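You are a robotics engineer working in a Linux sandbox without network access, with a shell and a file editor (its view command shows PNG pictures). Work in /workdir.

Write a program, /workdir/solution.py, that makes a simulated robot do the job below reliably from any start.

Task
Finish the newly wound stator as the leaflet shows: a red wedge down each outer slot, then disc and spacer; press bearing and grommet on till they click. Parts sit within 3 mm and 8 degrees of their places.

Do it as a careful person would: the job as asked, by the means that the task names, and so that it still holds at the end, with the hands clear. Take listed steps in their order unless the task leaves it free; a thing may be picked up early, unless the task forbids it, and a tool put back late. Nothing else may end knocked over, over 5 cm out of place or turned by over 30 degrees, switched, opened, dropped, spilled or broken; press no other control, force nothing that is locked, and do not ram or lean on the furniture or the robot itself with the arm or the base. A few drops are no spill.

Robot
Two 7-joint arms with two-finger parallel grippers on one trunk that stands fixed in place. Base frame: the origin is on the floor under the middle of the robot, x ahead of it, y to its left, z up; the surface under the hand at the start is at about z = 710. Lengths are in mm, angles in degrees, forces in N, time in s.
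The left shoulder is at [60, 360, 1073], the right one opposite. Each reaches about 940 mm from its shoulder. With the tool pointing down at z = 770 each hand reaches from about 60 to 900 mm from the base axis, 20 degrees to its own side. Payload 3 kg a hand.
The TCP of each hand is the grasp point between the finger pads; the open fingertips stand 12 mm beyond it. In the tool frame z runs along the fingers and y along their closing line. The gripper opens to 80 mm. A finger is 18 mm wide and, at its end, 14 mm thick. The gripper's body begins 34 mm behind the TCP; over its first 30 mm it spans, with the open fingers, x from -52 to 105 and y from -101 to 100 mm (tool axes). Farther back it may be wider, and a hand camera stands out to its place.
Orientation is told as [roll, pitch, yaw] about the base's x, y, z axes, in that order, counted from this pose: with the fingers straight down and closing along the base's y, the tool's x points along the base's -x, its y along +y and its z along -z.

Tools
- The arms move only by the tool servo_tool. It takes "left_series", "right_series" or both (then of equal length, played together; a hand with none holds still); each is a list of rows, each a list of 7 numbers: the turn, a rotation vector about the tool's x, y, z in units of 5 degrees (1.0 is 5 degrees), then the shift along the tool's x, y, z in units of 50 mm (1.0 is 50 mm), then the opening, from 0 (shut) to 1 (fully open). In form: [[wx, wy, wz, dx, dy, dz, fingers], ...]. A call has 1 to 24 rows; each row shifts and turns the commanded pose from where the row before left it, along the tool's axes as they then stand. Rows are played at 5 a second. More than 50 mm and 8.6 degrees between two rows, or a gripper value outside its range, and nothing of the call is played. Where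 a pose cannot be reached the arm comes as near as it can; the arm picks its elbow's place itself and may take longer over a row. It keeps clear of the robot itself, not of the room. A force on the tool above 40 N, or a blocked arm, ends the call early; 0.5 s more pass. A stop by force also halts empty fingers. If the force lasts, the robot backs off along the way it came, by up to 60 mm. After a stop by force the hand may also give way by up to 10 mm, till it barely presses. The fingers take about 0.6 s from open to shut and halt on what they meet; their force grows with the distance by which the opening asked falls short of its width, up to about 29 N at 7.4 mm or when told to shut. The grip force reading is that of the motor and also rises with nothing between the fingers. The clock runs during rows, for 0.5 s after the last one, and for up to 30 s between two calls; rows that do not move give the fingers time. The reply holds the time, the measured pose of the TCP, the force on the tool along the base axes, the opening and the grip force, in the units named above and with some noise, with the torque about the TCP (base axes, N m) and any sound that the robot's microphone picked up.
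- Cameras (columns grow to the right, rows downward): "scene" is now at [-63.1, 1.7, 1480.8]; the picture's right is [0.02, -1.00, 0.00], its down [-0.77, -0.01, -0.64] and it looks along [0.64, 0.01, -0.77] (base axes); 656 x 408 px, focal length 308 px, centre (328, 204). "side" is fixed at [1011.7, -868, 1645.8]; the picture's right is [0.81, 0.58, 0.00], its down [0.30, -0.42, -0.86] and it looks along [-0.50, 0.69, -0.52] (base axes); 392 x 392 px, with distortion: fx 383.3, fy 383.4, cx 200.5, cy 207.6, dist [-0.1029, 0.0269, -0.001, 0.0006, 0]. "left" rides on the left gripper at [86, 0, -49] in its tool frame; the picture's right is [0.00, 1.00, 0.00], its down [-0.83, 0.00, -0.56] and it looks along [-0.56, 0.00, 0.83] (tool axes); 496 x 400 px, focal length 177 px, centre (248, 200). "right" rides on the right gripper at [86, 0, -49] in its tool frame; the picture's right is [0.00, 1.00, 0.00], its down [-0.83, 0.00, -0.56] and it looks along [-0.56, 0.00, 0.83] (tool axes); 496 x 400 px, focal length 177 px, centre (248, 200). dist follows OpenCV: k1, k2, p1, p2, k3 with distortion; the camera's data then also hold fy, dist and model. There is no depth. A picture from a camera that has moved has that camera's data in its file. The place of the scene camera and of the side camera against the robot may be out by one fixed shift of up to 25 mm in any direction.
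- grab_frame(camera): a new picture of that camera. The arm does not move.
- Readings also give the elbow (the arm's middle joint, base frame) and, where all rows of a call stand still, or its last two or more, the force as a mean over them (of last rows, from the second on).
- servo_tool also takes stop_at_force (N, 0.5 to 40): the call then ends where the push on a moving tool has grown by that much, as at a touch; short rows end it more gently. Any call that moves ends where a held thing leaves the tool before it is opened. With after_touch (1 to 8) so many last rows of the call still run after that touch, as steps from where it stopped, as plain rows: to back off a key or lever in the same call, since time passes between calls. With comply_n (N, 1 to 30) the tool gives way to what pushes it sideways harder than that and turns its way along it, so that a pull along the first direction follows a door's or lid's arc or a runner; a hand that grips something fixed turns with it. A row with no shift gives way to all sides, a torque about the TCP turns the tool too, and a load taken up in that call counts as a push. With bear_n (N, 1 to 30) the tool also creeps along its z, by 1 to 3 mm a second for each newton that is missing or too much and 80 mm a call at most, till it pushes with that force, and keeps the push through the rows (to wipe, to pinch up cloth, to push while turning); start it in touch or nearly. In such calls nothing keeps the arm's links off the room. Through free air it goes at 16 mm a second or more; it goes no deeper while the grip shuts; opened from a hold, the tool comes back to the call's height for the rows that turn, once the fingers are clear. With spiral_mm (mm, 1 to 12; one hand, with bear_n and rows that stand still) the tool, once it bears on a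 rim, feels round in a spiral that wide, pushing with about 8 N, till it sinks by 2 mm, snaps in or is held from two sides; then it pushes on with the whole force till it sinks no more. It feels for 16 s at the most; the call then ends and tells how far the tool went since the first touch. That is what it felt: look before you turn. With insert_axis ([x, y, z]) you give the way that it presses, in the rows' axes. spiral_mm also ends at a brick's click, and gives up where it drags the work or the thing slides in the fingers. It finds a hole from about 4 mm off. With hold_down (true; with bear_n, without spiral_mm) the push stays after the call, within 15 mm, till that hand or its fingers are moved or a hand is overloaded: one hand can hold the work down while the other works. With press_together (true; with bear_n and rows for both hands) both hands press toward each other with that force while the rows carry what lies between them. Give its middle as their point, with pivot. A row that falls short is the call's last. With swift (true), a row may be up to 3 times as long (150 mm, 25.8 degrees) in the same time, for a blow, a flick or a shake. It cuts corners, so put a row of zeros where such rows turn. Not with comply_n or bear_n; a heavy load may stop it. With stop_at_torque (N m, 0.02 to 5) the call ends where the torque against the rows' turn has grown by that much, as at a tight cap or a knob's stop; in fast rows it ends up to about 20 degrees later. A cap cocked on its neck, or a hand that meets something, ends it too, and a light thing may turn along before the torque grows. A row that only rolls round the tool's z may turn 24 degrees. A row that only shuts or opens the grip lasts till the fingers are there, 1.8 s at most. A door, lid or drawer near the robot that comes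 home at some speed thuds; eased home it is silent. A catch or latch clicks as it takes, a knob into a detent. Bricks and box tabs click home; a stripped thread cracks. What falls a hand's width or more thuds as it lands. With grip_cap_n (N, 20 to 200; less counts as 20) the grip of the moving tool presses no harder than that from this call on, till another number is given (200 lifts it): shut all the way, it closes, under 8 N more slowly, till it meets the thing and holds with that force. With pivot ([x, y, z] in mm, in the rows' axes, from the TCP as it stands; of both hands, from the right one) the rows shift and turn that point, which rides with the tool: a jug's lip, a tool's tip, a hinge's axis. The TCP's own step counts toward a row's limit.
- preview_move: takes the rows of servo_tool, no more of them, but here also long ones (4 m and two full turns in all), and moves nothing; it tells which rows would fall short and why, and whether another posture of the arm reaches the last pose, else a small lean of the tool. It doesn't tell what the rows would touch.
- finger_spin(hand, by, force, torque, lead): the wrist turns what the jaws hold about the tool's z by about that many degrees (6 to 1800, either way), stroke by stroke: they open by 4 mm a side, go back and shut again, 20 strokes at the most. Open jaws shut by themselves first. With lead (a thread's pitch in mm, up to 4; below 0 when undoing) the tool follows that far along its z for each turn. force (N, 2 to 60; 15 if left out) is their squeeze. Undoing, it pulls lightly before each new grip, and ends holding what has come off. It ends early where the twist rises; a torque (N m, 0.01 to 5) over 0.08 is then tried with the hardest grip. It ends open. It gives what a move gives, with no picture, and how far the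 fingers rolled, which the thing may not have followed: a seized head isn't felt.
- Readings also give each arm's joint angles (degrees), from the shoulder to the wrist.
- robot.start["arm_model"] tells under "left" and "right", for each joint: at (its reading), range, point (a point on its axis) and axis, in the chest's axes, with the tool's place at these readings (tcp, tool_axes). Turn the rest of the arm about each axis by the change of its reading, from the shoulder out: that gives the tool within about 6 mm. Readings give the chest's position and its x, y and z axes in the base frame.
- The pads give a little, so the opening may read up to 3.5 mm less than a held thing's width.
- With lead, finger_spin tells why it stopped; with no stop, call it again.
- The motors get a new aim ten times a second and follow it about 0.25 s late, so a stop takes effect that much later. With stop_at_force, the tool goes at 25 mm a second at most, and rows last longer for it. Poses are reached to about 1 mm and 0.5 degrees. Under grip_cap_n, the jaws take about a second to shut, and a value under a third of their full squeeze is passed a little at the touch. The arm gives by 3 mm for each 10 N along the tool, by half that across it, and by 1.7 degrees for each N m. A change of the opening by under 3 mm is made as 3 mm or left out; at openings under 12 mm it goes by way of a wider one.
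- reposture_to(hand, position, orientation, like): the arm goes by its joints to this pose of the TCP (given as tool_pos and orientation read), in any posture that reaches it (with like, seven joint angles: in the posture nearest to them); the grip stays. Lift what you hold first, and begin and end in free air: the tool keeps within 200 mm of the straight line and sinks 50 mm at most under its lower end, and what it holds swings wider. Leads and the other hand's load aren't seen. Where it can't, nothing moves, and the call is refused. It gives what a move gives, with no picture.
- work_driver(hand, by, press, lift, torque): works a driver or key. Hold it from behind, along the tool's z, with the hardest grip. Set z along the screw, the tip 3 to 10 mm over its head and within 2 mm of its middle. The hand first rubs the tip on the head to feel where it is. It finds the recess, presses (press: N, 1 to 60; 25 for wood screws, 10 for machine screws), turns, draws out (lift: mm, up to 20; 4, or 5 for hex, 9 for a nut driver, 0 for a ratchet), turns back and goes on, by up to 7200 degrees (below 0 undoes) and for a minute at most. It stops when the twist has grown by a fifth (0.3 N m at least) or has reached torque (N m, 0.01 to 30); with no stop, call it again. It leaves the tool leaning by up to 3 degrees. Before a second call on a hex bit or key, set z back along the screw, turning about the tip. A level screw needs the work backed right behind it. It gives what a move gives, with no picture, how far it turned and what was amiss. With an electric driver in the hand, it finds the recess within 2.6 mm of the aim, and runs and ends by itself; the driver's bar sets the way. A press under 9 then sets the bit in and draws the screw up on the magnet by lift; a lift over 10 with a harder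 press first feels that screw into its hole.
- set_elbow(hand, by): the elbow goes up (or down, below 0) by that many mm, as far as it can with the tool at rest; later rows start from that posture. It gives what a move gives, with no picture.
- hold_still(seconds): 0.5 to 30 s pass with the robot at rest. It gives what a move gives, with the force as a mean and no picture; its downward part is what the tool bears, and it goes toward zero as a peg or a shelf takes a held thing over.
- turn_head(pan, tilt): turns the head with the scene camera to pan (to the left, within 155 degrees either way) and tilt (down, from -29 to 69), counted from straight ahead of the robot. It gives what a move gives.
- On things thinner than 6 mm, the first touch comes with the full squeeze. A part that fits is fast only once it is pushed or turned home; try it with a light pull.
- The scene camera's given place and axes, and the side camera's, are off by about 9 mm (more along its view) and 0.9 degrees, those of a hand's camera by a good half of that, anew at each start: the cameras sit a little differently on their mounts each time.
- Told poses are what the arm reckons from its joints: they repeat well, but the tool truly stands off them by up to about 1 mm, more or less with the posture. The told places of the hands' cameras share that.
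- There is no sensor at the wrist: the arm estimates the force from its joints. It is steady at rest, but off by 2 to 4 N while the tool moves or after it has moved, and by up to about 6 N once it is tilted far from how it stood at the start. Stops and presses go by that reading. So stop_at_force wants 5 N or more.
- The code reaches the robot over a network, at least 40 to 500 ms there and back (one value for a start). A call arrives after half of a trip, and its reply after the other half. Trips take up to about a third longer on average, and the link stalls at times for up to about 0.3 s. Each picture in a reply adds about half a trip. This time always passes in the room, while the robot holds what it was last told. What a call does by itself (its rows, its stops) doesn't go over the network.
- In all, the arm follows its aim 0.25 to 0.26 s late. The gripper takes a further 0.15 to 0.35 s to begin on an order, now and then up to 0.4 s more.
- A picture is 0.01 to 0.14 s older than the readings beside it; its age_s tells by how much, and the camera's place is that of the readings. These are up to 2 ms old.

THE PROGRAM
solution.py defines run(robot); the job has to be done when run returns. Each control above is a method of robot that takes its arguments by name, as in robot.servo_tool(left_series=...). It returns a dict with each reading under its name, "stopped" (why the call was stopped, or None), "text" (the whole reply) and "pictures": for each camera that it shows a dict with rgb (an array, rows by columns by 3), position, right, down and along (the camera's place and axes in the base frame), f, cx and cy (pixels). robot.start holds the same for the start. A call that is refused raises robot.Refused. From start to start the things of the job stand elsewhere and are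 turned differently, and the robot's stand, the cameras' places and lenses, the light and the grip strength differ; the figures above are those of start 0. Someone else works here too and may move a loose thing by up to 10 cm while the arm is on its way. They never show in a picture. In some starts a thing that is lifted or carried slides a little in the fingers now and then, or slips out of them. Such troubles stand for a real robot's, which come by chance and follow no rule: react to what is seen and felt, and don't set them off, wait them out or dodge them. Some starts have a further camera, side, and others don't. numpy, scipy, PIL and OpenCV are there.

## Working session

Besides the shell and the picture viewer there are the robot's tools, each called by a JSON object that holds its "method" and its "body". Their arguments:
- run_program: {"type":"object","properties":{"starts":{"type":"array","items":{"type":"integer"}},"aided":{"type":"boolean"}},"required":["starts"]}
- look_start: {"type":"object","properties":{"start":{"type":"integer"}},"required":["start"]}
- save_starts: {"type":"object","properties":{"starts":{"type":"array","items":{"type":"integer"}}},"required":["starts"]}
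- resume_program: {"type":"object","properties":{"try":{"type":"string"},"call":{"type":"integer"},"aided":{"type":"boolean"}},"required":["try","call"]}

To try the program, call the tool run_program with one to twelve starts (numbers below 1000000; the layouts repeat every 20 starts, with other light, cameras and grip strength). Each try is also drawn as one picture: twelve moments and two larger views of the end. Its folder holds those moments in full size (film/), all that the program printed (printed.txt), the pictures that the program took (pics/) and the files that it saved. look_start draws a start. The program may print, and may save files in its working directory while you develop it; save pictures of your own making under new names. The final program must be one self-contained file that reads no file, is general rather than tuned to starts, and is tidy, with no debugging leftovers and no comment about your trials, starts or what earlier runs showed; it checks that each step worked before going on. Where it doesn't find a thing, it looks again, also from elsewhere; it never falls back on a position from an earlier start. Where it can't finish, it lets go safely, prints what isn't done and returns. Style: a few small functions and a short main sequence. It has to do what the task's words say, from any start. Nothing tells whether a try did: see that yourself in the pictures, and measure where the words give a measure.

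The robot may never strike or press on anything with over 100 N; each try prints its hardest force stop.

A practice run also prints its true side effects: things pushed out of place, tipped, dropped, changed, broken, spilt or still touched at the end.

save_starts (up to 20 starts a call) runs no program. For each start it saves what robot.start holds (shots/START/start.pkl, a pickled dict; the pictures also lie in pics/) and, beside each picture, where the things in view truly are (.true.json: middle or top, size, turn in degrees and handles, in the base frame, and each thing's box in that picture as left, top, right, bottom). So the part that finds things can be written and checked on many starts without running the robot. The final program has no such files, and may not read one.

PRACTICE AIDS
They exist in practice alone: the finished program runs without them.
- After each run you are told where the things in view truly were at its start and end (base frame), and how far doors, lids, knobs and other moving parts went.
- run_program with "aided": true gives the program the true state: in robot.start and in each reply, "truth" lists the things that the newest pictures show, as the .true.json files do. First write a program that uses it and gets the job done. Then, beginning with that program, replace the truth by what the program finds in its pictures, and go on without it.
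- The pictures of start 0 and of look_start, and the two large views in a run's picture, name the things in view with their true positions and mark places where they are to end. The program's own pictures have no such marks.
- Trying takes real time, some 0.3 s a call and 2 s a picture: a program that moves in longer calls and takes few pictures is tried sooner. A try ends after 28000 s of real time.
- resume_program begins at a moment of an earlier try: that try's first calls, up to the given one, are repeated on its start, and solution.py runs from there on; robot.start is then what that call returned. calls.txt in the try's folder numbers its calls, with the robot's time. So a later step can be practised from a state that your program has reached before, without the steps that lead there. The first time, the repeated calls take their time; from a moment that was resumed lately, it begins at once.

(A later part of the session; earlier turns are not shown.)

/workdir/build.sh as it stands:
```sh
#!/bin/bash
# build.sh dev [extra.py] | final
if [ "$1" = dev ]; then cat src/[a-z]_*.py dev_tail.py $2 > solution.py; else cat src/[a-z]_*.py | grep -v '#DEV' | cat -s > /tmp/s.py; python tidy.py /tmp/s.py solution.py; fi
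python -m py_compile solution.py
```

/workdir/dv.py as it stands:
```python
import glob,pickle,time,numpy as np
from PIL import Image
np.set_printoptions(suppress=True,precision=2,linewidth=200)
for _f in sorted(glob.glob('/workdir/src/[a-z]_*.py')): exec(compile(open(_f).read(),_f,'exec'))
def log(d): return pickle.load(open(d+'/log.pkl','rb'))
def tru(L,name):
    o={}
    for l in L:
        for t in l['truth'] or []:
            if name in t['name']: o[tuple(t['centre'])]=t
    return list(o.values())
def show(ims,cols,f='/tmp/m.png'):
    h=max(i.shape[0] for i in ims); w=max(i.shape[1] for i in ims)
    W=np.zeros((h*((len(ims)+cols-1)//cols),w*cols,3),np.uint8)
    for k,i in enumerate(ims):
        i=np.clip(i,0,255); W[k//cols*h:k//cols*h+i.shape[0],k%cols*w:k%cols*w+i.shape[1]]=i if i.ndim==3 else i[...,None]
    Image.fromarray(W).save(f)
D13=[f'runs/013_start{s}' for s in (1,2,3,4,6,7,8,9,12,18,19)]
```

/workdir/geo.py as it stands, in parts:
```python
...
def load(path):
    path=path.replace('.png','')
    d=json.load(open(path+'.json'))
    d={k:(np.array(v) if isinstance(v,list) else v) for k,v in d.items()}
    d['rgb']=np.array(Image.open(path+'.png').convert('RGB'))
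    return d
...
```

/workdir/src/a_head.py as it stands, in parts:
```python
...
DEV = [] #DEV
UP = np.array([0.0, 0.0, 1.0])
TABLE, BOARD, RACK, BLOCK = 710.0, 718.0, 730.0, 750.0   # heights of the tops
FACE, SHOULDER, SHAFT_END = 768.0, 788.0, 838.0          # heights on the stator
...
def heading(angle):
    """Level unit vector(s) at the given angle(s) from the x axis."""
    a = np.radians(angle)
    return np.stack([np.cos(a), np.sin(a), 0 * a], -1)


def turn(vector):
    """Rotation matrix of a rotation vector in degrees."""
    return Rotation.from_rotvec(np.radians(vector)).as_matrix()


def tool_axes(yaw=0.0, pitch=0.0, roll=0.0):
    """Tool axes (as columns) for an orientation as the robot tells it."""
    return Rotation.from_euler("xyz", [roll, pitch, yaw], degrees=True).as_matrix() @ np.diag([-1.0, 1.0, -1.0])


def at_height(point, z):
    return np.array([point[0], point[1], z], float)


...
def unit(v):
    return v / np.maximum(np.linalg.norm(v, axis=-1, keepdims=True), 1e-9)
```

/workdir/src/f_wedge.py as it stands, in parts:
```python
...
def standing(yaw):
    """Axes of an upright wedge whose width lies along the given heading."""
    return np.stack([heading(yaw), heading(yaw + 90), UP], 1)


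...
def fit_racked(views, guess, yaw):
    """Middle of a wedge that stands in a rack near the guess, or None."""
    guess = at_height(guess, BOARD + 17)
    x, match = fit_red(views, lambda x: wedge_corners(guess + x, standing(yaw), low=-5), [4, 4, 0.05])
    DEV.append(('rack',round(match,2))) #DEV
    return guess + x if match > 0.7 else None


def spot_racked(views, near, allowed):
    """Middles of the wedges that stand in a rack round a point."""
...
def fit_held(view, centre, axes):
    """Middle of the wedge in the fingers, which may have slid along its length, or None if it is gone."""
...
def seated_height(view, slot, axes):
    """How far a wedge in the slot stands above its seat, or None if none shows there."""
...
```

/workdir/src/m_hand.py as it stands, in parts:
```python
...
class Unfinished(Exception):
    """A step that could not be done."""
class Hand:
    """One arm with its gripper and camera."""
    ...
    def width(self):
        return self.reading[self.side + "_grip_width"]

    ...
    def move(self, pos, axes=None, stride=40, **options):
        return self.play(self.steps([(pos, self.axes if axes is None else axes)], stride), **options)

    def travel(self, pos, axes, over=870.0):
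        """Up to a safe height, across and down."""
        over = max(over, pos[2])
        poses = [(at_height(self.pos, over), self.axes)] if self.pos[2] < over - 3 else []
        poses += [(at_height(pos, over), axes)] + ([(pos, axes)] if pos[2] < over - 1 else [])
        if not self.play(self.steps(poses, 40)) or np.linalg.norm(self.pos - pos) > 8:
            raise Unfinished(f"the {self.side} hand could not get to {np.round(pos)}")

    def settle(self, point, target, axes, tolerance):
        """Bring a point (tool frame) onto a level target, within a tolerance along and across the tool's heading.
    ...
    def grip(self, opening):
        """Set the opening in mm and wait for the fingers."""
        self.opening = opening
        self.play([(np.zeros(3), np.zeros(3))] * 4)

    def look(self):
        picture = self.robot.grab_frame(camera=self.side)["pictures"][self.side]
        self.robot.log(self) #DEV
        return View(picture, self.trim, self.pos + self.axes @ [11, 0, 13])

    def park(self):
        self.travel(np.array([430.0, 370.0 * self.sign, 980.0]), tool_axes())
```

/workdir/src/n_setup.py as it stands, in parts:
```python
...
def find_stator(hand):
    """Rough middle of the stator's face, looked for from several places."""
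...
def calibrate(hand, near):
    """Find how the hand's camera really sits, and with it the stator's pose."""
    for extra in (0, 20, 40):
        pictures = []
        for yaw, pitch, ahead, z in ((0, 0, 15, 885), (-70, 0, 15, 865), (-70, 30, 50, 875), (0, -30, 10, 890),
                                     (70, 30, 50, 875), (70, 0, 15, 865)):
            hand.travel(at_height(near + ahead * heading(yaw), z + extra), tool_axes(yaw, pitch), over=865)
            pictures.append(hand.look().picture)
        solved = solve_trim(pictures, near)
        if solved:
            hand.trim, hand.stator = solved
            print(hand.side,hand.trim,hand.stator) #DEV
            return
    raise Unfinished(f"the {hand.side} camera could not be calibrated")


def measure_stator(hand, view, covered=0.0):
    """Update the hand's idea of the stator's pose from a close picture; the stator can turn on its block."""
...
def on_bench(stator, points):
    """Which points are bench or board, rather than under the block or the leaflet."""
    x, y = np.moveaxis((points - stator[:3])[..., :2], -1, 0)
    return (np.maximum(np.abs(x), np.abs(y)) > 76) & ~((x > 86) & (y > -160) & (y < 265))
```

```bash
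cd /workdir && cat > ik.py <<'E'
from dv import *
S=pickle.load(open('shots/0/start.pkl','rb'))
def fk(side,q):
    M=S['arm_model'][side]; J=M['joints'] if 'joints' in M else M
    R=np.eye(3); t=np.zeros(3); pts=[]
    for i,j in enumerate(J):
        Ri=turn(np.array(j['axis'])*(q[i]-j['at'])); p=np.array(j['point'])
        pts.append(R@p+t)
        t=R@(p-Ri@p)+t; R=R@Ri
    return R@np.array(M['tcp'])+t+[0,0,1073], R@np.array(M['tool_axes']).T, np.array(pts)+[0,0,1073]
def ik(side,p,A,j3=0,q0=None):
    q0=np.array([0,50,j3,110,0,20,0.]) if q0 is None else q0
    def e(q):
        P,R,_=fk(side,q); return np.r_[P-p,300*Rotation.from_matrix(R.T@A).as_rotvec(),q[2]-j3]
    r=least_squares(e,q0); return r.x,np.abs(r.fun).max()
if __name__=='__main__':
    print({k:(v if k!='joints' else len(v)) for k,v in S['arm_model']['left'].items()})
    print(fk('left',S['left_joint angles'])[:2])
    for x in (456,506,556):
        for y in (-252,-120,20,120,220,252,320):
            print(x,y,*[ '%4.0f(%d)'%(ik('left',np.array([x,y,748.]),tool_axes(0,-30),j3)[0][5],j3) for j3 in (-40,-20,0,20,40)], ik('left',np.array([x,y,748.]),tool_axes(0,-30),0)[0].round())
E
python ik.py; grep -n "" runs/014_start0/printed.txt | head -50 | cut -c1-220
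```

```text
{'at': [9.32, -7.23, 6.45, 135.15, 1.01, 52.02, 15.1], 'range': [[-164.0, 164.0], [-99.0, 99.0], [-164.0, 164.0], [6.0, 174.0], [-164.0, 164.0], [-33.0, 179.0], [-209.0, 119.0]], 'point': [[60.0, 360.0, 0.0], [60.0, 360.0, 0.0], [20.8, 366.4, 313.5], [99.5, 344.1, 323.8], [440.4, 250.7, 152.6], [440.4, 250.7, 152.6], [525.4, 227.8, 45.6]], 'axis': [[0.0, 0.0, -1.0], [0.1619, 0.9868, 0.0], [0.1241, -0.0204, -0.9921], [0.2709, 0.9625, 0.0141], [-0.7612, 0.2052, 0.6152], [0.2605, 0.9655, 0.0003], [-0.0002, -0.0002, 1.0]], 'slides': [False, False, False, False, False, False, False], 'tcp': [525.4, 227.8, -54.4], 'tool_axes': [[-1.0, 0.0, -0.0002], [0.0, 1.0, 0.0002], [0.0002, 0.0002, -1.0]]}
1:right [ 3.1 -0.6  6.   0.4  0.   0.1] [565.4 -50.3 767.8   0.    0.    0. ]
2:take #26/10 [ 514.2 -169.8  735. ] true-seen [-1.2 -0.2  0. ] tilt 0 1.6
3:  slid [-0.  -1.1 -0.6]  #29/11 [625.5 -65.6 836.1] true-seen [-1.5 -1.4  0.9] tilt 0 1.6
4:  slot -15 depth 0.1 True [-0.   0.1 -0.1] [566.3 -51.  767.5  -0.2]
5:  slid [-0.   0.6  1. ]  #37/12 [624.6 -67.5 837.8] true-seen [-0.6 -1.5 -0.8] tilt 0 1.6
6:  slot -15 depth 7.3 False [ 0.   0.5 -7.3] [565.6 -50.3 767.5  -0.1]
7:  rise -0.1 #47/13 [625.3 -66.4 766.5] true-seen [-1.3 -0.6  0.5] tilt 0 rack 0.94 rack 0.97 rack 0.94 rack 0.93 rack 0.94 rack 0.95 rack 0.35 rack 0.28 rack 0.87 settle 1 held 0.92 face 148 settle 4 held 0.91 face 148
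8:take #55/15 [ 512.9 -202.1  734.8] true-seen [0.1 0.1 0.2] tilt 0 1.6
9:  slid [ 0.  -0.3 -6.6]  #58/16 [608.2 -94.1 831.5] true-seen [-0.2  1.1  6.5] tilt 1 1.6
10:  slot -45 depth 13.6 False [ -0.4   0.1 -13.6] [565.7 -50.6 767.4  -0.5]
11:  rise 1.8 #70/17 [609.  -94.7 766.4] true-seen [0.  0.7 0.6] tilt 0 rack 0.87 settle 2 held 0.7 face 139 settle 7 seat 0.75 [0.4 1.3]
12:take #77/19 [ 513.1 -233.5  735. ] true-seen [-0.1 -0.5 -0. ] tilt 0 1.6
13:  slid [ 0.  -0.4  0.7]  #80/20 [ 581.9 -110.2  836.8] true-seen [-0.9  0.2 -0.8] tilt 0 1.6
14:  slot -75 depth 6.9 False [-0.1  0.2 -6.9] [565.9 -50.6 767.5  -0.4]
15:  rise 0.2 #87/21 [ 581.5 -110.5  766.5] true-seen [-0.5  0.5  0.5] tilt 0 rack 0.89 settle 1 held 0.96 face 145 settle 2 seat 0.88 [0.5 0.2]
16:take #95/23 [ 513.3 -265.6  734.7] true-seen [-0.3 -0.4  0.3] tilt 0 1.6
17:  slid [-0.  -0.   0.8]  #98/24 [ 549.3 -111.3  837.6] true-seen [-0.3  0.3 -0.6] tilt 0 1.6
18:  slot -105 depth 1.7 True [-0.3  0.8 -1.7] [565.6 -50.9 767.6  -0.4]
19:  slid [0.  0.3 0. ]  #102/25 [ 549.3 -110.4  837.4] true-seen [-0.3  0.4 -0.4] tilt 0 1.6
20:  slot -105 depth 7.7 False [-0.1  0.4 -7.7] [565.7 -50.7 767.8  -0.4]
21:  rise 0.4 #108/26 [ 549.3 -110.3  766.8] true-seen [-0.3  0.3  0.2] tilt 0 rack 0.91 settle 2 held 0.96 face 136 settle 0 held 0.96 face 137 settle 1 seat 0.91 [0.2 0.4]
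22:#111 ['right hand out of reach, approached as far as the arm can: row 2 (row 2: joint 6 at its end (1 is at the shoulder); short by 22.0 mm and 0.0 degrees)']
23:#113 ['right hand out of reach, approached as far as the arm can: row 1 (row 1: joint 6 at its end (1 is at the shoulder); short by 30.0 mm and 0.0 degrees)']
24:#114 ['right hand out of reach, approached as far as the arm can: row 1 (row 1: joint 6 at its end (1 is at the shoulder); short by 27.0 mm and 0.0 degrees)']
25:#115 ['right hand out of reach, approached as far as the arm can: row 1 (row 1: joint 6 at its end (1 is at the shoulder); short by 22.0 mm and 1.0 degrees)']
26:#116 ['right hand out of reach, approached as far as the arm can: row 1 (row 1: joint 6 at its end (1 is at the shoulder); short by 20.0 mm and 1.0 degrees)']
27:#117 ['right hand out of reach, approached as far as the arm can: row 1 (row 1: joint 6 at its end (1 is at the shoulder); short by 16.0 mm and 1.0 degrees)']
28:#118 ['right hand out of reach, approached as far as the arm can: row 1 (row 1: joint 6 at its end (1 is at the shoulder); short by 13.0 mm and 1.0 degrees)']
29:#119 ['right hand out of reach, approached as far as the arm can: row 1 (row 1: joint 6 at its end (1 is at the shoulder); short by 14.0 mm and 1.0 degrees)']
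30:#120 ['right hand out of reach, approached as far as the arm can: row 1 (row 1: joint 6 at its end (1 is at the shoulder); short by 11.0 mm and 1.0 degrees)']
31:#121 ['right hand out of reach, approached as far as the arm can: row 1 (row 1: joint 6 at its end (1 is at the shoulder); short by 10.0 mm and 1.0 degrees)']
32:#122 ['right hand out of reach, approached as far as the arm can: row 1 (row 1: joint 6 at its end (1 is at the shoulder); short by 10.0 mm and 1.0 degrees)']
33:#123 ['right hand out of reach, approached as far as the arm can: row 1 (row 1: joint 6 at its end (1 is at the shoulder); short by 8.0 mm and 1.0 degrees)']
34:#124 ['right hand out of reach, approached as far as the arm can: row 1 (row 1: joint 6 at its end (1 is at the shoulder); short by 9.0 mm and 1.0 degrees)']
35:#125 ['right hand out of reach, approached as far as the arm can: row 2 (row 2: joint 6 at its end (1 is at the shoulder); short by 3.0 mm and 0.0 degrees)']
36:take #126/28 [ 512.6 -298.2  734.7] true-seen [0.4 0.2 0.3] tilt 0 0.0
37:LOST [('rack', np.float64(0.91)), ('settle', 11)]
38:#131 ['right hand out of reach, approached as far as the arm can: row 2 (row 2: joint 6 at its end (1 is at the shoulder); short by 32.0 mm and 0.0 degrees)']
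39:#133 ['right hand out of reach, approached as far as the arm can: row 1 (row 1: joint 6 at its end (1 is at the shoulder); short by 16.0 mm and 0.0 degrees)']
40:#134 ['right hand out of reach, approached as far as the arm can: row 1 (row 1: joint 6 at its end (1 is at the shoulder); short by 35.0 mm and 1.0 degrees)']
41:#135 ['right hand out of reach, approached as far as the arm can: row 1 (row 1: joint 6 at its end (1 is at the shoulder); short by 28.0 mm and 1.0 degrees)']
42:#136 ['right hand out of reach, approached as far as the arm can: row 1 (row 1: joint 6 at its end (1 is at the shoulder); short by 27.0 mm and 1.0 degrees)']
43:#137 ['right hand out of reach, approached as far as the arm can: row 1 (row 1: joint 6 at its end (1 is at the shoulder); short by 23.0 mm and 1.0 degrees)']
44:#138 ['right hand out of reach, approached as far as the arm can: row 1 (row 1: joint 6 at its end (1 is at the shoulder); short by 20.0 mm and 1.0 degrees)']
45:#139 ['right hand out of reach, approached as far as the arm can: row 1 (row 1: joint 6 at its end (1 is at the shoulder); short by 20.0 mm and 1.0 degrees)']
46:#140 ['right hand out of reach, approached as far as the arm can: row 1 (row 1: joint 6 at its end (1 is at the shoulder); short by 16.0 mm and 1.0 degrees)']
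47:#141 ['right hand out of reach, approached as far as the arm can: row 1 (row 1: joint 6 at its end (1 is at the shoulder); short by 15.0 mm and 2.0 degrees)']
48:#142 ['right hand out of reach, approached as far as the arm can: row 1 (row 1: joint 6 at its end (1 is at the shoulder); short by 15.0 mm and 2.0 degrees)']
49:#143 ['right hand out of reach, approached as far as the arm can: row 1 (row 1: joint 6 at its end (1 is at the shoulder); short by 11.0 mm and 2.0 degrees)']
50:#144 ['right hand out of reach, approached as far as the arm can: row 1 (row 1: joint 6 at its end (1 is at the shoulder); short by 13.0 mm and 2.0 degrees)']Traceback (most recent call last):
  File "/workdir/ik.py", line 18, in <module>
    print(fk('left',S['left_joint angles'])[:2])
          ~~^^^^^^^^^^^^^^^^^^^^^^^^^^^^^^^
  File "/workdir/ik.py", line 7, in fk
    Ri=turn(np.array(j['axis'])*(q[i]-j['at'])); p=np.array(j['point'])
                     ~^^^^^^^^
TypeError: string indices must be integers, not 'str'
```

```bash
cd /workdir && sed -i "s/J=M\['joints'\] if 'joints' in M else M/J=[dict(axis=a,at=t,point=p) for a,t,p in zip(M['axis'],M['at'],M['point'])]/; /print({k/d" ik.py && python ik.py
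```

```text
(array([ 525.06,  227.66, 1017.99]), array([[-1.,  0., -0.],
       [ 0.,  1.,  0.],
       [ 0.,  0., -1.]]))
456 -252   24(-40)   26(-20)   33(0)   43(20)   55(40) [ 60.  55.   0.  86. -52.  33. 102.]
456 -120    7(-40)   13(-20)   24(0)   34(20)   47(40) [ 51.  42.  -0. 111. -74.  24. 119.]
456 20  -13(-40)  -15(-20)  -26(0)  -38(20)  -53(40) [ 59.  43.  -0. 125.  81. -26. -24.]
456 120  -26(-40)  -28(-20)  -33(0)  -41(20)  -53(40) [ 47.  38.   0. 146.  43. -33.   5.]
456 220  -40(-40)  -39(-20)  -42(0)  -46(20)  -56(40) [ 30.  37.   0. 156.  22. -42.  10.]
456 252  -44(-40)  -42(-20)  -44(0)  -48(20)  -56(40) [ 24.  37.   0. 158.  17. -44.   9.]
456 320  -51(-40)  -48(-20)  -48(0)  -50(20)  -55(40) [  9.  37.   0. 160.   6. -48.   4.]
506 -252   26(-40)   27(-20)   34(0)   43(20)   54(40) [ 56.  59.  -0.  79. -49.  34.  96.]
506 -120    9(-40)   13(-20)   23(0)   34(20)   47(40) [ 47.  45.   0. 105. -70.  23. 112.]
506 20  -11(-40)  -11(-20)  -24(0)  -36(20)  -51(40) [ 54.  47.   0. 115.  91. -24. -40.]
506 120  -23(-40)  -24(-20)  -28(0)  -37(20)  -50(40) [ 43.  40.   0. 138.  45. -28.  -3.]
506 220  -35(-40)  -34(-20)  -36(0)  -40(20)  -50(40) [ 26.  37.   0. 149.  22. -36.   5.]
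506 252  -38(-40)  -36(-20)  -38(0)  -41(20)  -50(40) [ 21.  37.   0. 151.  17. -38.   5.]
506 320  -44(-40)  -40(-20)  -40(0)  -42(20)  -48(40) [  8.  37.  -0. 153.   6. -40.   2.]
556 -252   30(-40)   29(-20)   35(0)   44(20)   54(40) [ 53.  64.   0.  70. -44.  35.  88.]
556 -120   12(-40)   12(-20)   22(0)   33(20)   46(40) [ 44.  49.   0.  98. -65.  22. 103.]
556 20   -7(-40)   -8(-20)  -24(0)  -35(20)  -49(40) [ 49.  51.  -0. 101. 108. -24. -64.]
556 120  -20(-40)  -20(-20)  -24(0)  -33(20)  -46(40) [ 39.  42.  -0. 129.  51. -24. -13.]
556 220  -30(-40)  -28(-20)  -30(0)  -35(20)  -45(40) [ 24.  39.   0. 141.  24. -30.  -0.]
556 252  -33(-40)  -30(-20)  -31(0)  -35(20)  -44(40) [ 19.  38.   0. 143.  18. -31.   1.]
556 320  -38(-40)  -34(-20)  -33(0)  -36(20)  -42(40) [  7.  38.  -0. 145.   6. -33.   1.]
```

```bash
cd /workdir && cat > src/g_room.py <<'E'

# ---------------------------------------------------------------- keeping clear of things

def box_points(*spans):
    return np.stack(np.meshgrid(*(np.linspace(a, b, 2 + int(abs(b - a) / 9)) for a, b in spans)), -1).reshape(-1, 3)


GRIPPER = np.concatenate([box_points((-20, 20), (-101, 101), (-90, -34)),     # body
                          box_points((-32, 32), (-65, 65), (-130, -65)),      # wrist
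                          box_points((-52, -31), (-16, 16), (-85, -43)),      # plug
                          box_points((20, 105), (-25, 25), (-70, -34))])      # camera


def finger_points(opening):
    return np.concatenate([box_points((-9, 9), (s * opening / 2, s * (opening / 2 + 14)), (-34, 12)) for s in (-1, 1)])


def room_distance(stator, points):
    """Rough distance of points from the block, the stator with its wedges, its shaft and the leaflet."""
    x, y = np.moveaxis((points - stator[:3])[..., :2], -1, 0)
    r, z = np.hypot(x, y), points[..., 2]
    return np.min([np.max([np.abs(x) - 70, np.abs(y) - 70, z - BLOCK], 0),
                   np.maximum(r - 66, z - FACE - 16),
                   np.maximum(r - 8, z - SHAFT_END),
                   np.max([0.866 * (91 - x) + 0.5 * (z - TABLE), np.abs(y - 52) - 210, z - 976], 0)], 0)


def clearance(stator, pos, axes, opening):
    return room_distance(stator, pos + np.vstack([GRIPPER, finger_points(opening)]) @ axes.T).min()

E
cat > src/o_wedges.py <<'E'

# ---------------------------------------------------------------- wedges

SLOT_RADIUS = 62.0


def survey_rack(hand):
    """The wedges in the rack on this hand's side, nearest to the stator first, and the heading of their width."""
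    centre = hand.stator[:3]
    for ahead in (10, -60, 70):
        views = []
        for side in (250, 170):
            hand.travel(at_height(centre + [ahead, hand.sign * side, 0], 880), tool_axes())
            views.append(hand.look())
        found = spot_racked(views, centre + [ahead - 40, hand.sign * 210, 0],
                            lambda p: on_bench(hand.stator, p) & (hand.sign * (p - centre)[..., 1] > 0))
        if found:
            found.sort(key=lambda p: hand.sign * p[1])
            dx, dy = hand.sign * (found[-1] - found[0])[:2]
            return found, np.degrees(np.arctan2(-dx, dy)) if len(found) > 1 else 0.0
    return [], 0.0


def wedge_grip(hand, wedge, yaw):
    """Tool axes and the TCP's offset from a racked wedge's middle.

    A leaning hand can hold a wedge deep and still pass the shaft; beside the stator only an upright one fits."""
    axes, reach = tool_axes(yaw, 30), 13.5 * UP + 7 * heading(yaw)
    if clearance(hand.stator, wedge + reach, axes, 16) > 5:
        return axes, reach
    return tool_axes(yaw), 22.5 * UP


def take_wedge(hand, guess, yaw):
    """Draw a wedge from the rack. Gives its middle and axes in the tool's frame, or None."""
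    axes, reach = wedge_grip(hand, guess, yaw)
    hand.opening = 16
    hand.travel(guess + reach + 50 * UP + 70 * hand.sign * heading(yaw + 90), axes, over=850)
    views = [hand.look()]
    hand.move(guess + reach + 35 * UP, axes)
    wedge = fit_racked(views + [hand.look()], guess, yaw)
    if wedge is None:
        return None
    hand.settle(-axes.T @ reach, wedge + 20 * UP, axes, (0.6, 0.4))
    if not hand.move(at_height(hand.pos, wedge[2] + reach[2]), axes, stride=5, stop_at_force=8):
        hand.move(hand.pos + 40 * UP)
        return None
    hand.grip(0)
    held = hand.axes.T @ (wedge - hand.pos) * [1, 0, 1], axes.T @ standing(yaw)
    gripped = 0.5 < hand.width < 3.5
    hand.robot.note('take %d'%reach[2],wedge,'red wedge',hand,hand.width) #DEV
    if not gripped:
        hand.grip(16)
    hand.move(hand.pos + 18 * UP, axes, stride=6)
    return held if gripped else None


def slot_pose(hand, angle):
    """Middle of a wedge seated in the slot at this angle of the stator, and the heading of its width."""
    angle += hand.stator[5]
    return hand.stator[:3] + SLOT_RADIUS * heading(angle) - UP, angle - 90 * hand.sign


def set_wedge(hand, angle, centre, wedge_axes):
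    """Guide the held wedge into a slot and let it slide home. False if it left the fingers on the way."""
    lowest = 790.5 if abs(wedge_axes[0, 2]) > 0.2 else 804.3
    for outward, sideways in ((0, 0), (0.6, 0), (0, 0.9), (0, -0.9), (-0.6, 0), (0.6, 1.8), (0.6, -1.8), (1.2, 0)):
        slot, yaw = slot_pose(hand, angle)
        axes = standing(yaw) @ wedge_axes.T
        hand.travel(slot + 50 * UP - axes @ centre, axes, over=850)
        view = hand.look()
        seen = fit_held(view, hand.pos + hand.axes @ centre, hand.axes @ wedge_axes) if hand.width > 0.5 else None
        if seen is None:
            hand.robot.note('  GONE',slot,'red wedge',hand,hand.width,DEV) #DEV
            return False
        hand.robot.note('  slid %s'%(wedge_axes.T@(hand.axes.T @ (seen - hand.pos)-centre)),seen,'red wedge',hand,hand.width,frame=standing(yaw)) #DEV
        centre = hand.axes.T @ (seen - hand.pos)
        if not measure_stator(hand, view):
            continue
        slot, yaw = slot_pose(hand, angle)
        axes = standing(yaw) @ wedge_axes.T
        tip = centre - 17 * wedge_axes[:, 2]
        mouth = slot + UP + outward * unit(slot + UP - hand.stator[:3]) + sideways * heading(yaw)
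        hand.move(mouth + 8 * UP - axes @ tip, axes, stride=20)
        hand.settle(tip, mouth + 8 * UP, axes, (0.4, 0.3))
        through = hand.move(at_height(hand.pos, lowest), axes, stride=1.5, stop_at_force=5)
        depth = mouth[2] - (hand.pos + hand.axes @ tip)[2]
        hand.robot.say('  slot',angle,'depth %.1f'%depth,through,standing(yaw).T@(hand.pos + hand.axes @ tip-mouth),hand.stator[[0,1,2,5]]) #DEV
        if through or depth > 4:
            hand.grip(14)
            hand.move(hand.pos + 40 * UP, axes, stride=15)
            rise = seated_height(hand.look(), slot, standing(yaw))
            hand.robot.note('  rise %s'%(rise and round(rise,1)),slot,'red wedge',hand,DEV,frame=standing(yaw)) #DEV
            return True
    raise Unfinished("a wedge does not go into its slot")

E
cat > src/z_main.py <<'E'

def run(robot):
    robot=Dev(robot) #DEV
    left, right = Hand(robot, "left"), Hand(robot, "right")
    try:
        left.park()
        near = find_stator(right)
        for hand in (right, left):
            calibrate(hand, near)
            rack, yaw = survey_rack(hand)
            for angle in (-15, 45, 75, 105, 135, 165):
                held = take_wedge(hand, rack.pop(0), yaw)
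                if held is None or not set_wedge(hand, hand.sign * angle, *held): robot.say('LOST',DEV)
            hand.park()
    except Exception as e:
        import traceback; robot.say(traceback.format_exc())
    finally:
        robot.save() #DEV
E
sed -i 's/print(hand.side,hand.trim,hand.stator) #DEV/hand.robot.say(hand.side,hand.trim,hand.stator) #DEV/' src/n_setup.py
cat > dev_tail.py <<'E'


import pickle
np.set_printoptions(suppress=True,precision=1,linewidth=250)
class Dev:
    def __init__(s,r): s.r=r; s.L=[]; s.last=r.start; s.Refused=r.Refused; s.start=r.start; s.truth=r.start.get('truth'); s.n=0; s.f=open('notes.txt','w'); s.C=[]
    def __getattr__(s,k):
        f=getattr(s.r,k)
        def g(**kw):
            r=f(**kw); s.last=r; s.n+=1
            if k=='grab_frame': s.truth=r.get('truth')
            else: s.C.append((s.n,k,{a:b for a,b in kw.items() if 'series' not in a},{a:b for a,b in r.items() if a not in('pictures','truth')}))
            x=[l for l in r['text'].split('\n') if any(w in l for w in ('sound','click','thud','crack','heard','left the','short','microphone'))]
            if x: s.say('#%d'%s.n,x)
            return r
        return g
    def say(s,*x):
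        print(*[' '.join(' '.join(map(str,e)) for e in y) if y is DEV else y for y in x],file=s.f,flush=True)
        if any(y is DEV for y in x): DEV.clear()
    def log(s,h): s.L.append(dict(cam=h.side,pic=s.last['pictures'][h.side],last={k:v for k,v in h.reading.items() if k not in('pictures','truth')},truth=s.truth,trim=h.trim,stator=h.stator,n=s.n))
    def note(s,tag,p,name,h,*x,frame=np.eye(3)):
        T=[t for t in s.truth or [] if name in t['name'] and 'board' not in t['name']]; o=''
        if T and p is not None: t=min(T,key=lambda t:np.linalg.norm(t['centre']-p)); o='true-seen %s tilt %s'%((t['centre']-p)@frame,t['tilt'])
        s.say(tag,'#%d/%d'%(s.n,len(s.L)-1),p,o,*x)
    def save(s): pickle.dump(s.L,open('log.pkl','wb')); pickle.dump(s.C,open('calls.pkl','wb'))
E
./build.sh dev
```

```text
(no output)
```

{"method": "run_program", "body": {"starts": [1,2,3,4,5,6], "aided": true}}

```text
start 1: the program ran to its end; ended at 315 s after 259 calls; force stops 0; side effects: none; picture: runs/015_start1/film.png
truly, at the start (base frame, mm): long red wedge middle [456.0, -18.0, 735.0], turned -92.0 degrees; long red wedge middle [455.0, -50.0, 735.0], turned -92.0 degrees; long red wedge middle [454.0, -82.0, 735.0], turned -92.0 degrees; long red wedge middle [452.0, -114.0, 735.0], turned -92.0 degrees; long red wedge middle [451.0, -146.0, 735.0], turned -92.0 degrees; long red wedge middle [463.0, 220.0, 735.0], turned -90.0 degrees; long red wedge middle [450.0, -178.0, 735.0], turned -92.0 degrees; green insulating disc middle [547.0, 345.0, 731.0], turned -90.0 degrees; brass spacer middle [541.0, 226.0, 723.0], turned -179.0 degrees; orange sealed bearing middle [511.0, -209.0, 721.0], turned 121.0 degrees; black grommet middle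 [597.0, -90.0, 721.0], turned -69.0 degrees; wedge and disc board middle [515.0, 300.0, 720.0], turned -90.0 degrees; newly wound stator middle [515.0, 100.0, 781.0], turned -90.0 degrees; wedge and bearing board middle [505.0, -100.0, 720.0], turned -92.0 degrees; wedging block middle [515.0, 100.0, 730.0], turned -90.0 degrees; stator leaflet middle [706.0, 152.0, 844.0], turned -90.0 degrees
truly, at the end (base frame, mm): long red wedge middle [460.0, 369.0, 735.0], turned -87.0 degrees; long red wedge middle [559.0, 57.0, 767.0], turned -45.0 degrees; long red wedge middle [531.0, 40.0, 767.0], turned -73.0 degrees; long red wedge middle [499.0, 40.0, 767.0], turned -105.0 degrees; long red wedge middle [493.0, 253.0, 719.0], turned 69.0 degrees; green insulating disc middle [546.0, 341.0, 731.0], turned -89.0 degrees; brass spacer middle [542.0, 221.0, 723.0], turned -177.0 degrees; orange sealed bearing middle [511.0, -207.0, 720.0], turned 122.0 degrees; black grommet middle [597.0, -89.0, 721.0], turned -76.0 degrees; wedge and disc board middle [514.0, 291.0, 720.0], turned -88.0 degrees; newly wound stator middle [515.0, 100.0, 781.0], turned -90.0 degrees; wedging block middle [515.0, 100.0, 730.0], turned -90.0 degrees; wedge and bearing board middle [505.0, -93.0, 720.0], turned -93.0 degrees; copper wire middle [630.0, 583.0, 718.0]; stator leaflet middle [706.0, 152.0, 844.0], turned -90.0 degrees

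start 2: the program ran to its end; ended at 70 s after 62 calls; force stops 0; side effects: none; picture: runs/015_start2/film.png
truly, at the start (base frame, mm): long red wedge middle [508.0, -111.0, 735.0], turned -89.0 degrees; long red wedge middle [513.0, 248.0, 735.0], turned -90.0 degrees; long red wedge middle [509.0, -143.0, 735.0], turned -89.0 degrees; long red wedge middle [513.0, 216.0, 735.0], turned -90.0 degrees; long red wedge middle [509.0, -175.0, 735.0], turned -89.0 degrees; long red wedge middle [513.0, 184.0, 735.0], turned -90.0 degrees; long red wedge middle [513.0, 152.0, 735.0], turned -90.0 degrees; long red wedge middle [513.0, 120.0, 735.0], turned -90.0 degrees; green insulating disc middle [597.0, 245.0, 731.0], turned -90.0 degrees; brass spacer middle [581.0, 154.0, 723.0], turned 45.0 degrees; orange sealed bearing middle [623.0, -157.0, 723.0], turned -79.0 degrees; black grommet middle [606.0, -263.0, 725.0], turned -143.0 degrees; wedge and bearing board middle [562.0, -189.0, 720.0], turned -89.0 degrees; newly wound stator middle [565.0, 0.0, 781.0], turned -90.0 degrees; wedge and disc board middle [565.0, 200.0, 720.0], turned -90.0 degrees; wedging block middle [565.0, 0.0, 730.0], turned -90.0 degrees
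truly, at the end (base frame, mm): long red wedge middle [625.0, 16.0, 767.0], turned 15.0 degrees; long red wedge middle [513.0, 248.0, 735.0], turned -90.0 degrees; long red wedge middle [462.0, -127.0, 719.0], turned 118.0 degrees; long red wedge middle [513.0, 216.0, 735.0], turned -90.0 degrees; long red wedge middle [509.0, -175.0, 735.0], turned -89.0 degrees; long red wedge middle [513.0, 184.0, 735.0], turned -90.0 degrees; long red wedge middle [510.0, -207.0, 735.0], turned -89.0 degrees; long red wedge middle [513.0, 152.0, 735.0], turned -90.0 degrees; long red wedge middle [511.0, -239.0, 735.0], turned -89.0 degrees; long red wedge middle [513.0, 120.0, 735.0], turned -90.0 degrees; long red wedge middle [511.0, -271.0, 735.0], turned -89.0 degrees; green insulating disc middle [597.0, 245.0, 731.0], turned -90.0 degrees; brass spacer middle [581.0, 154.0, 723.0], turned 45.0 degrees; orange sealed bearing middle [623.0, -157.0, 723.0], turned -79.0 degrees; black grommet middle [606.0, -263.0, 725.0], turned -142.0 degrees; newly wound stator middle [565.0, 0.0, 781.0], turned -90.0 degrees
truly, parts that move: red side cutters handle turns from 0 (shut) to 38 (open) degrees: -0 at the start, -0 to -0 on the way, -0 at the end

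start 3: the program ran to its end; ended at 401 s after 282 calls; force stops 0; side effects: none; picture: runs/015_start3/film.png
truly, at the start (base frame, mm): long red wedge middle [463.0, -20.0, 735.0], turned -90.0 degrees; long red wedge middle [463.0, -52.0, 735.0], turned -90.0 degrees; long red wedge middle [463.0, -84.0, 735.0], turned -90.0 degrees; long red wedge middle [463.0, -116.0, 735.0], turned -90.0 degrees; long red wedge middle [458.0, 251.0, 735.0], turned -88.0 degrees; long red wedge middle [463.0, -148.0, 735.0], turned -90.0 degrees; long red wedge middle [459.0, 219.0, 735.0], turned -88.0 degrees; long red wedge middle [463.0, -180.0, 735.0], turned -90.0 degrees; green insulating disc middle [539.0, 347.0, 731.0], turned -88.0 degrees; brass spacer middle [537.0, 229.0, 723.0], turned -3.0 degrees; orange sealed bearing middle [423.0, -192.0, 720.0], turned -174.0 degrees; black grommet middle [423.0, -135.0, 721.0], turned -76.0 degrees; wedge and disc board middle [509.0, 301.0, 720.0], turned -88.0 degrees; wedge and bearing board middle [515.0, -100.0, 720.0], turned -90.0 degrees; newly wound stator middle [515.0, 100.0, 781.0], turned -90.0 degrees; stator leaflet middle [706.0, 152.0, 844.0], turned -90.0 degrees
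truly, at the end (base frame, mm): long red wedge middle [456.0, 117.0, 767.0], turned -16.0 degrees; long red wedge middle [472.0, 144.0, 767.0], turned -43.0 degrees; long red wedge middle [559.0, 56.0, 767.0], turned -45.0 degrees; long red wedge middle [531.0, 41.0, 767.0], turned -75.0 degrees; long red wedge middle [532.0, 160.0, 767.0], turned -103.0 degrees; long red wedge middle [499.0, 41.0, 767.0], turned -103.0 degrees; long red wedge middle [559.0, 143.0, 767.0], turned -135.0 degrees; long red wedge middle [471.0, 57.0, 767.0], turned -135.0 degrees; long red wedge middle [533.0, 115.0, 769.0], turned -125.0 degrees; long red wedge middle [456.0, 85.0, 767.0], turned -165.0 degrees; green insulating disc middle [539.0, 347.0, 731.0], turned -88.0 degrees; brass spacer middle [537.0, 229.0, 723.0], turned -3.0 degrees; orange sealed bearing middle [423.0, -191.0, 720.0], turned -171.0 degrees; black grommet middle [356.0, -106.0, 717.0], turned 48.0 degrees; wedge and disc board middle [509.0, 301.0, 720.0], turned -88.0 degrees; newly wound stator middle [515.0, 100.0, 781.0], turned -91.0 degrees

start 4: the program ran to its end; ended at 376 s after 246 calls; force stops 0; side effects: none; picture: runs/015_start4/film.png
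truly, at the start (base frame, mm): long red wedge middle [463.0, 152.0, 735.0], turned -90.0 degrees; long red wedge middle [463.0, 120.0, 735.0], turned -90.0 degrees; green insulating disc middle [547.0, 245.0, 731.0], turned -90.0 degrees; brass spacer middle [500.0, 106.0, 723.0], turned 25.0 degrees; orange sealed bearing middle [524.0, -199.0, 723.0], turned 122.0 degrees; black grommet middle [546.0, -121.0, 725.0], turned 148.0 degrees; wedge and bearing board middle [509.0, -216.0, 720.0], turned -90.0 degrees; stator leaflet middle [706.0, 52.0, 844.0], turned -90.0 degrees; newly wound stator middle [515.0, 0.0, 781.0], turned -90.0 degrees; wedging block middle [515.0, 0.0, 730.0], turned -90.0 degrees; wedge and disc board middle [515.0, 200.0, 720.0], turned -90.0 degrees; copper wire middle [630.0, 483.0, 718.0]
truly, at the end (base frame, mm): long red wedge middle [456.0, 17.0, 767.0], turned -16.0 degrees; long red wedge middle [575.0, 15.0, 767.0], turned 15.0 degrees; long red wedge middle [472.0, 45.0, 767.0], turned -46.0 degrees; long red wedge middle [558.0, -44.0, 767.0], turned -45.0 degrees; long red wedge middle [530.0, -59.0, 767.0], turned -75.0 degrees; long red wedge middle [532.0, 60.0, 767.0], turned -107.0 degrees; long red wedge middle [498.0, -59.0, 767.0], turned -106.0 degrees; long red wedge middle [559.0, 43.0, 767.0], turned -136.0 degrees; long red wedge middle [471.0, -43.0, 767.0], turned -135.0 degrees; long red wedge middle [455.0, -15.0, 767.0], turned -165.0 degrees; green insulating disc middle [547.0, 245.0, 731.0], turned -90.0 degrees; brass spacer middle [500.0, 107.0, 723.0], turned 25.0 degrees; orange sealed bearing middle [524.0, -199.0, 723.0], turned 123.0 degrees; black grommet middle [546.0, -121.0, 725.0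], turned 148.0 degrees; wedge and bearing board middle [509.0, -217.0, 720.0], turned -90.0 degrees; wedge and disc board middle [515.0, 201.0, 720.0], turned -90.0 degrees
truly, parts that move: red side cutters handle turns from 0 (shut) to 38 (open) degrees: -0 at the start, -0 to -0 on the way, -0 at the end

start 5: the program ran to its end; ended at 359 s after 283 calls; force stops 0; side effects: none; picture: runs/015_start5/film.png
truly, at the start (base frame, mm): long red wedge middle [463.0, -20.0, 735.0], turned -90.0 degrees; long red wedge middle [463.0, -52.0, 735.0], turned -90.0 degrees; long red wedge middle [458.0, 317.0, 735.0], turned -87.0 degrees; long red wedge middle [463.0, -84.0, 735.0], turned -90.0 degrees; long red wedge middle [459.0, 285.0, 735.0], turned -87.0 degrees; long red wedge middle [463.0, -116.0, 735.0], turned -90.0 degrees; long red wedge middle [461.0, 253.0, 735.0], turned -87.0 degrees; long red wedge middle [463.0, -148.0, 735.0], turned -90.0 degrees; long red wedge middle [462.0, 221.0, 735.0], turned -87.0 degrees; long red wedge middle [463.0, -180.0, 735.0], turned -90.0 degrees; green insulating disc middle [540.0, 349.0, 731.0], turned -87.0 degrees; brass spacer middle [570.0, 234.0, 723.0], turned -77.0 degrees; orange sealed bearing middle [558.0, -11.0, 723.0], turned -140.0 degrees; black grommet middle [518.0, -99.0, 725.0], turned -127.0 degrees; wedge and bearing board middle [515.0, -100.0, 720.0], turned -90.0 degrees; newly wound stator middle [515.0, 100.0, 781.0], turned -90.0 degrees
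truly, at the end (base frame, mm): long red wedge middle [455.0, 118.0, 767.0], turned -16.0 degrees; long red wedge middle [556.0, 112.0, 774.0], turned 143.0 degrees; long red wedge middle [473.0, 145.0, 767.0], turned -47.0 degrees; long red wedge middle [558.0, 56.0, 767.0], turned -46.0 degrees; long red wedge middle [529.0, 40.0, 767.0], turned -78.0 degrees; long red wedge middle [532.0, 159.0, 767.0], turned -107.0 degrees; long red wedge middle [498.0, 41.0, 767.0], turned -108.0 degrees; long red wedge middle [560.0, 143.0, 767.0], turned -136.0 degrees; long red wedge middle [470.0, 58.0, 767.0], turned -138.0 degrees; long red wedge middle [574.0, 83.0, 767.0], turned 165.0 degrees; long red wedge middle [455.0, 86.0, 767.0], turned -167.0 degrees; green insulating disc middle [540.0, 350.0, 731.0], turned -88.0 degrees; brass spacer middle [569.0, 234.0, 723.0], turned -77.0 degrees; orange sealed bearing middle [558.0, -11.0, 723.0], turned -140.0 degrees; black grommet middle [518.0, -99.0, 725.0], turned -127.0 degrees; wedge and disc board middle [510.0, 305.0, 720.0], turned -88.0 degrees

start 6: the program ran to its end; ended at 404 s after 261 calls; force stops 0; side effects: none; picture: runs/015_start6/film.png
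truly, at the start (base frame, mm): long red wedge middle [513.0, -170.0, 735.0], turned -90.0 degrees; long red wedge middle [513.0, 166.0, 735.0], turned -90.0 degrees; long red wedge middle [513.0, 134.0, 735.0], turned -90.0 degrees; long red wedge middle [513.0, 102.0, 735.0], turned -90.0 degrees; long red wedge middle [513.0, 70.0, 735.0], turned -90.0 degrees; green insulating disc middle [597.0, 195.0, 731.0], turned -90.0 degrees; brass spacer middle [563.0, 97.0, 723.0], turned 82.0 degrees; orange sealed bearing middle [569.0, -217.0, 723.0], turned -131.0 degrees; black grommet middle [680.0, -257.0, 717.0], turned 45.0 degrees; wedge and bearing board middle [565.0, -250.0, 720.0], turned -90.0 degrees; newly wound stator middle [565.0, -50.0, 781.0], turned -90.0 degrees; wedging block middle [565.0, -50.0, 730.0], turned -90.0 degrees; stator leaflet middle [756.0, 2.0, 844.0], turned -90.0 degrees; wedge and disc board middle [565.0, 150.0, 720.0], turned -90.0 degrees; copper wire middle [680.0, 433.0, 718.0]
truly, at the end (base frame, mm): long red wedge middle [505.0, -34.0, 767.0], turned -15.0 degrees; long red wedge middle [521.0, -7.0, 767.0], turned -45.0 degrees; long red wedge middle [609.0, -93.0, 767.0], turned -44.0 degrees; long red wedge middle [549.0, 9.0, 767.0], turned -73.0 degrees; long red wedge middle [581.0, -110.0, 767.0], turned -75.0 degrees; long red wedge middle [581.0, 9.0, 767.0], turned -105.0 degrees; long red wedge middle [549.0, -110.0, 767.0], turned -105.0 degrees; long red wedge middle [608.0, -7.0, 767.0], turned -135.0 degrees; long red wedge middle [521.0, -94.0, 767.0], turned -135.0 degrees; long red wedge middle [624.0, -66.0, 767.0], turned 165.0 degrees; long red wedge middle [505.0, -66.0, 767.0], turned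 -164.0 degrees; green insulating disc middle [597.0, 193.0, 731.0], turned -90.0 degrees; brass spacer middle [563.0, 95.0, 723.0], turned 82.0 degrees; orange sealed bearing middle [569.0, -216.0, 723.0], turned -131.0 degrees; black grommet middle [680.0, -257.0, 717.0], turned 45.0 degrees; wedge and bearing board middle [565.0, -248.0, 720.0], turned -91.0 degrees
truly, parts that move: red side cutters handle turns from 0 (shut) to 38 (open) degrees: -0 at the start, -0 to -0 on the way, -0 at the end
```

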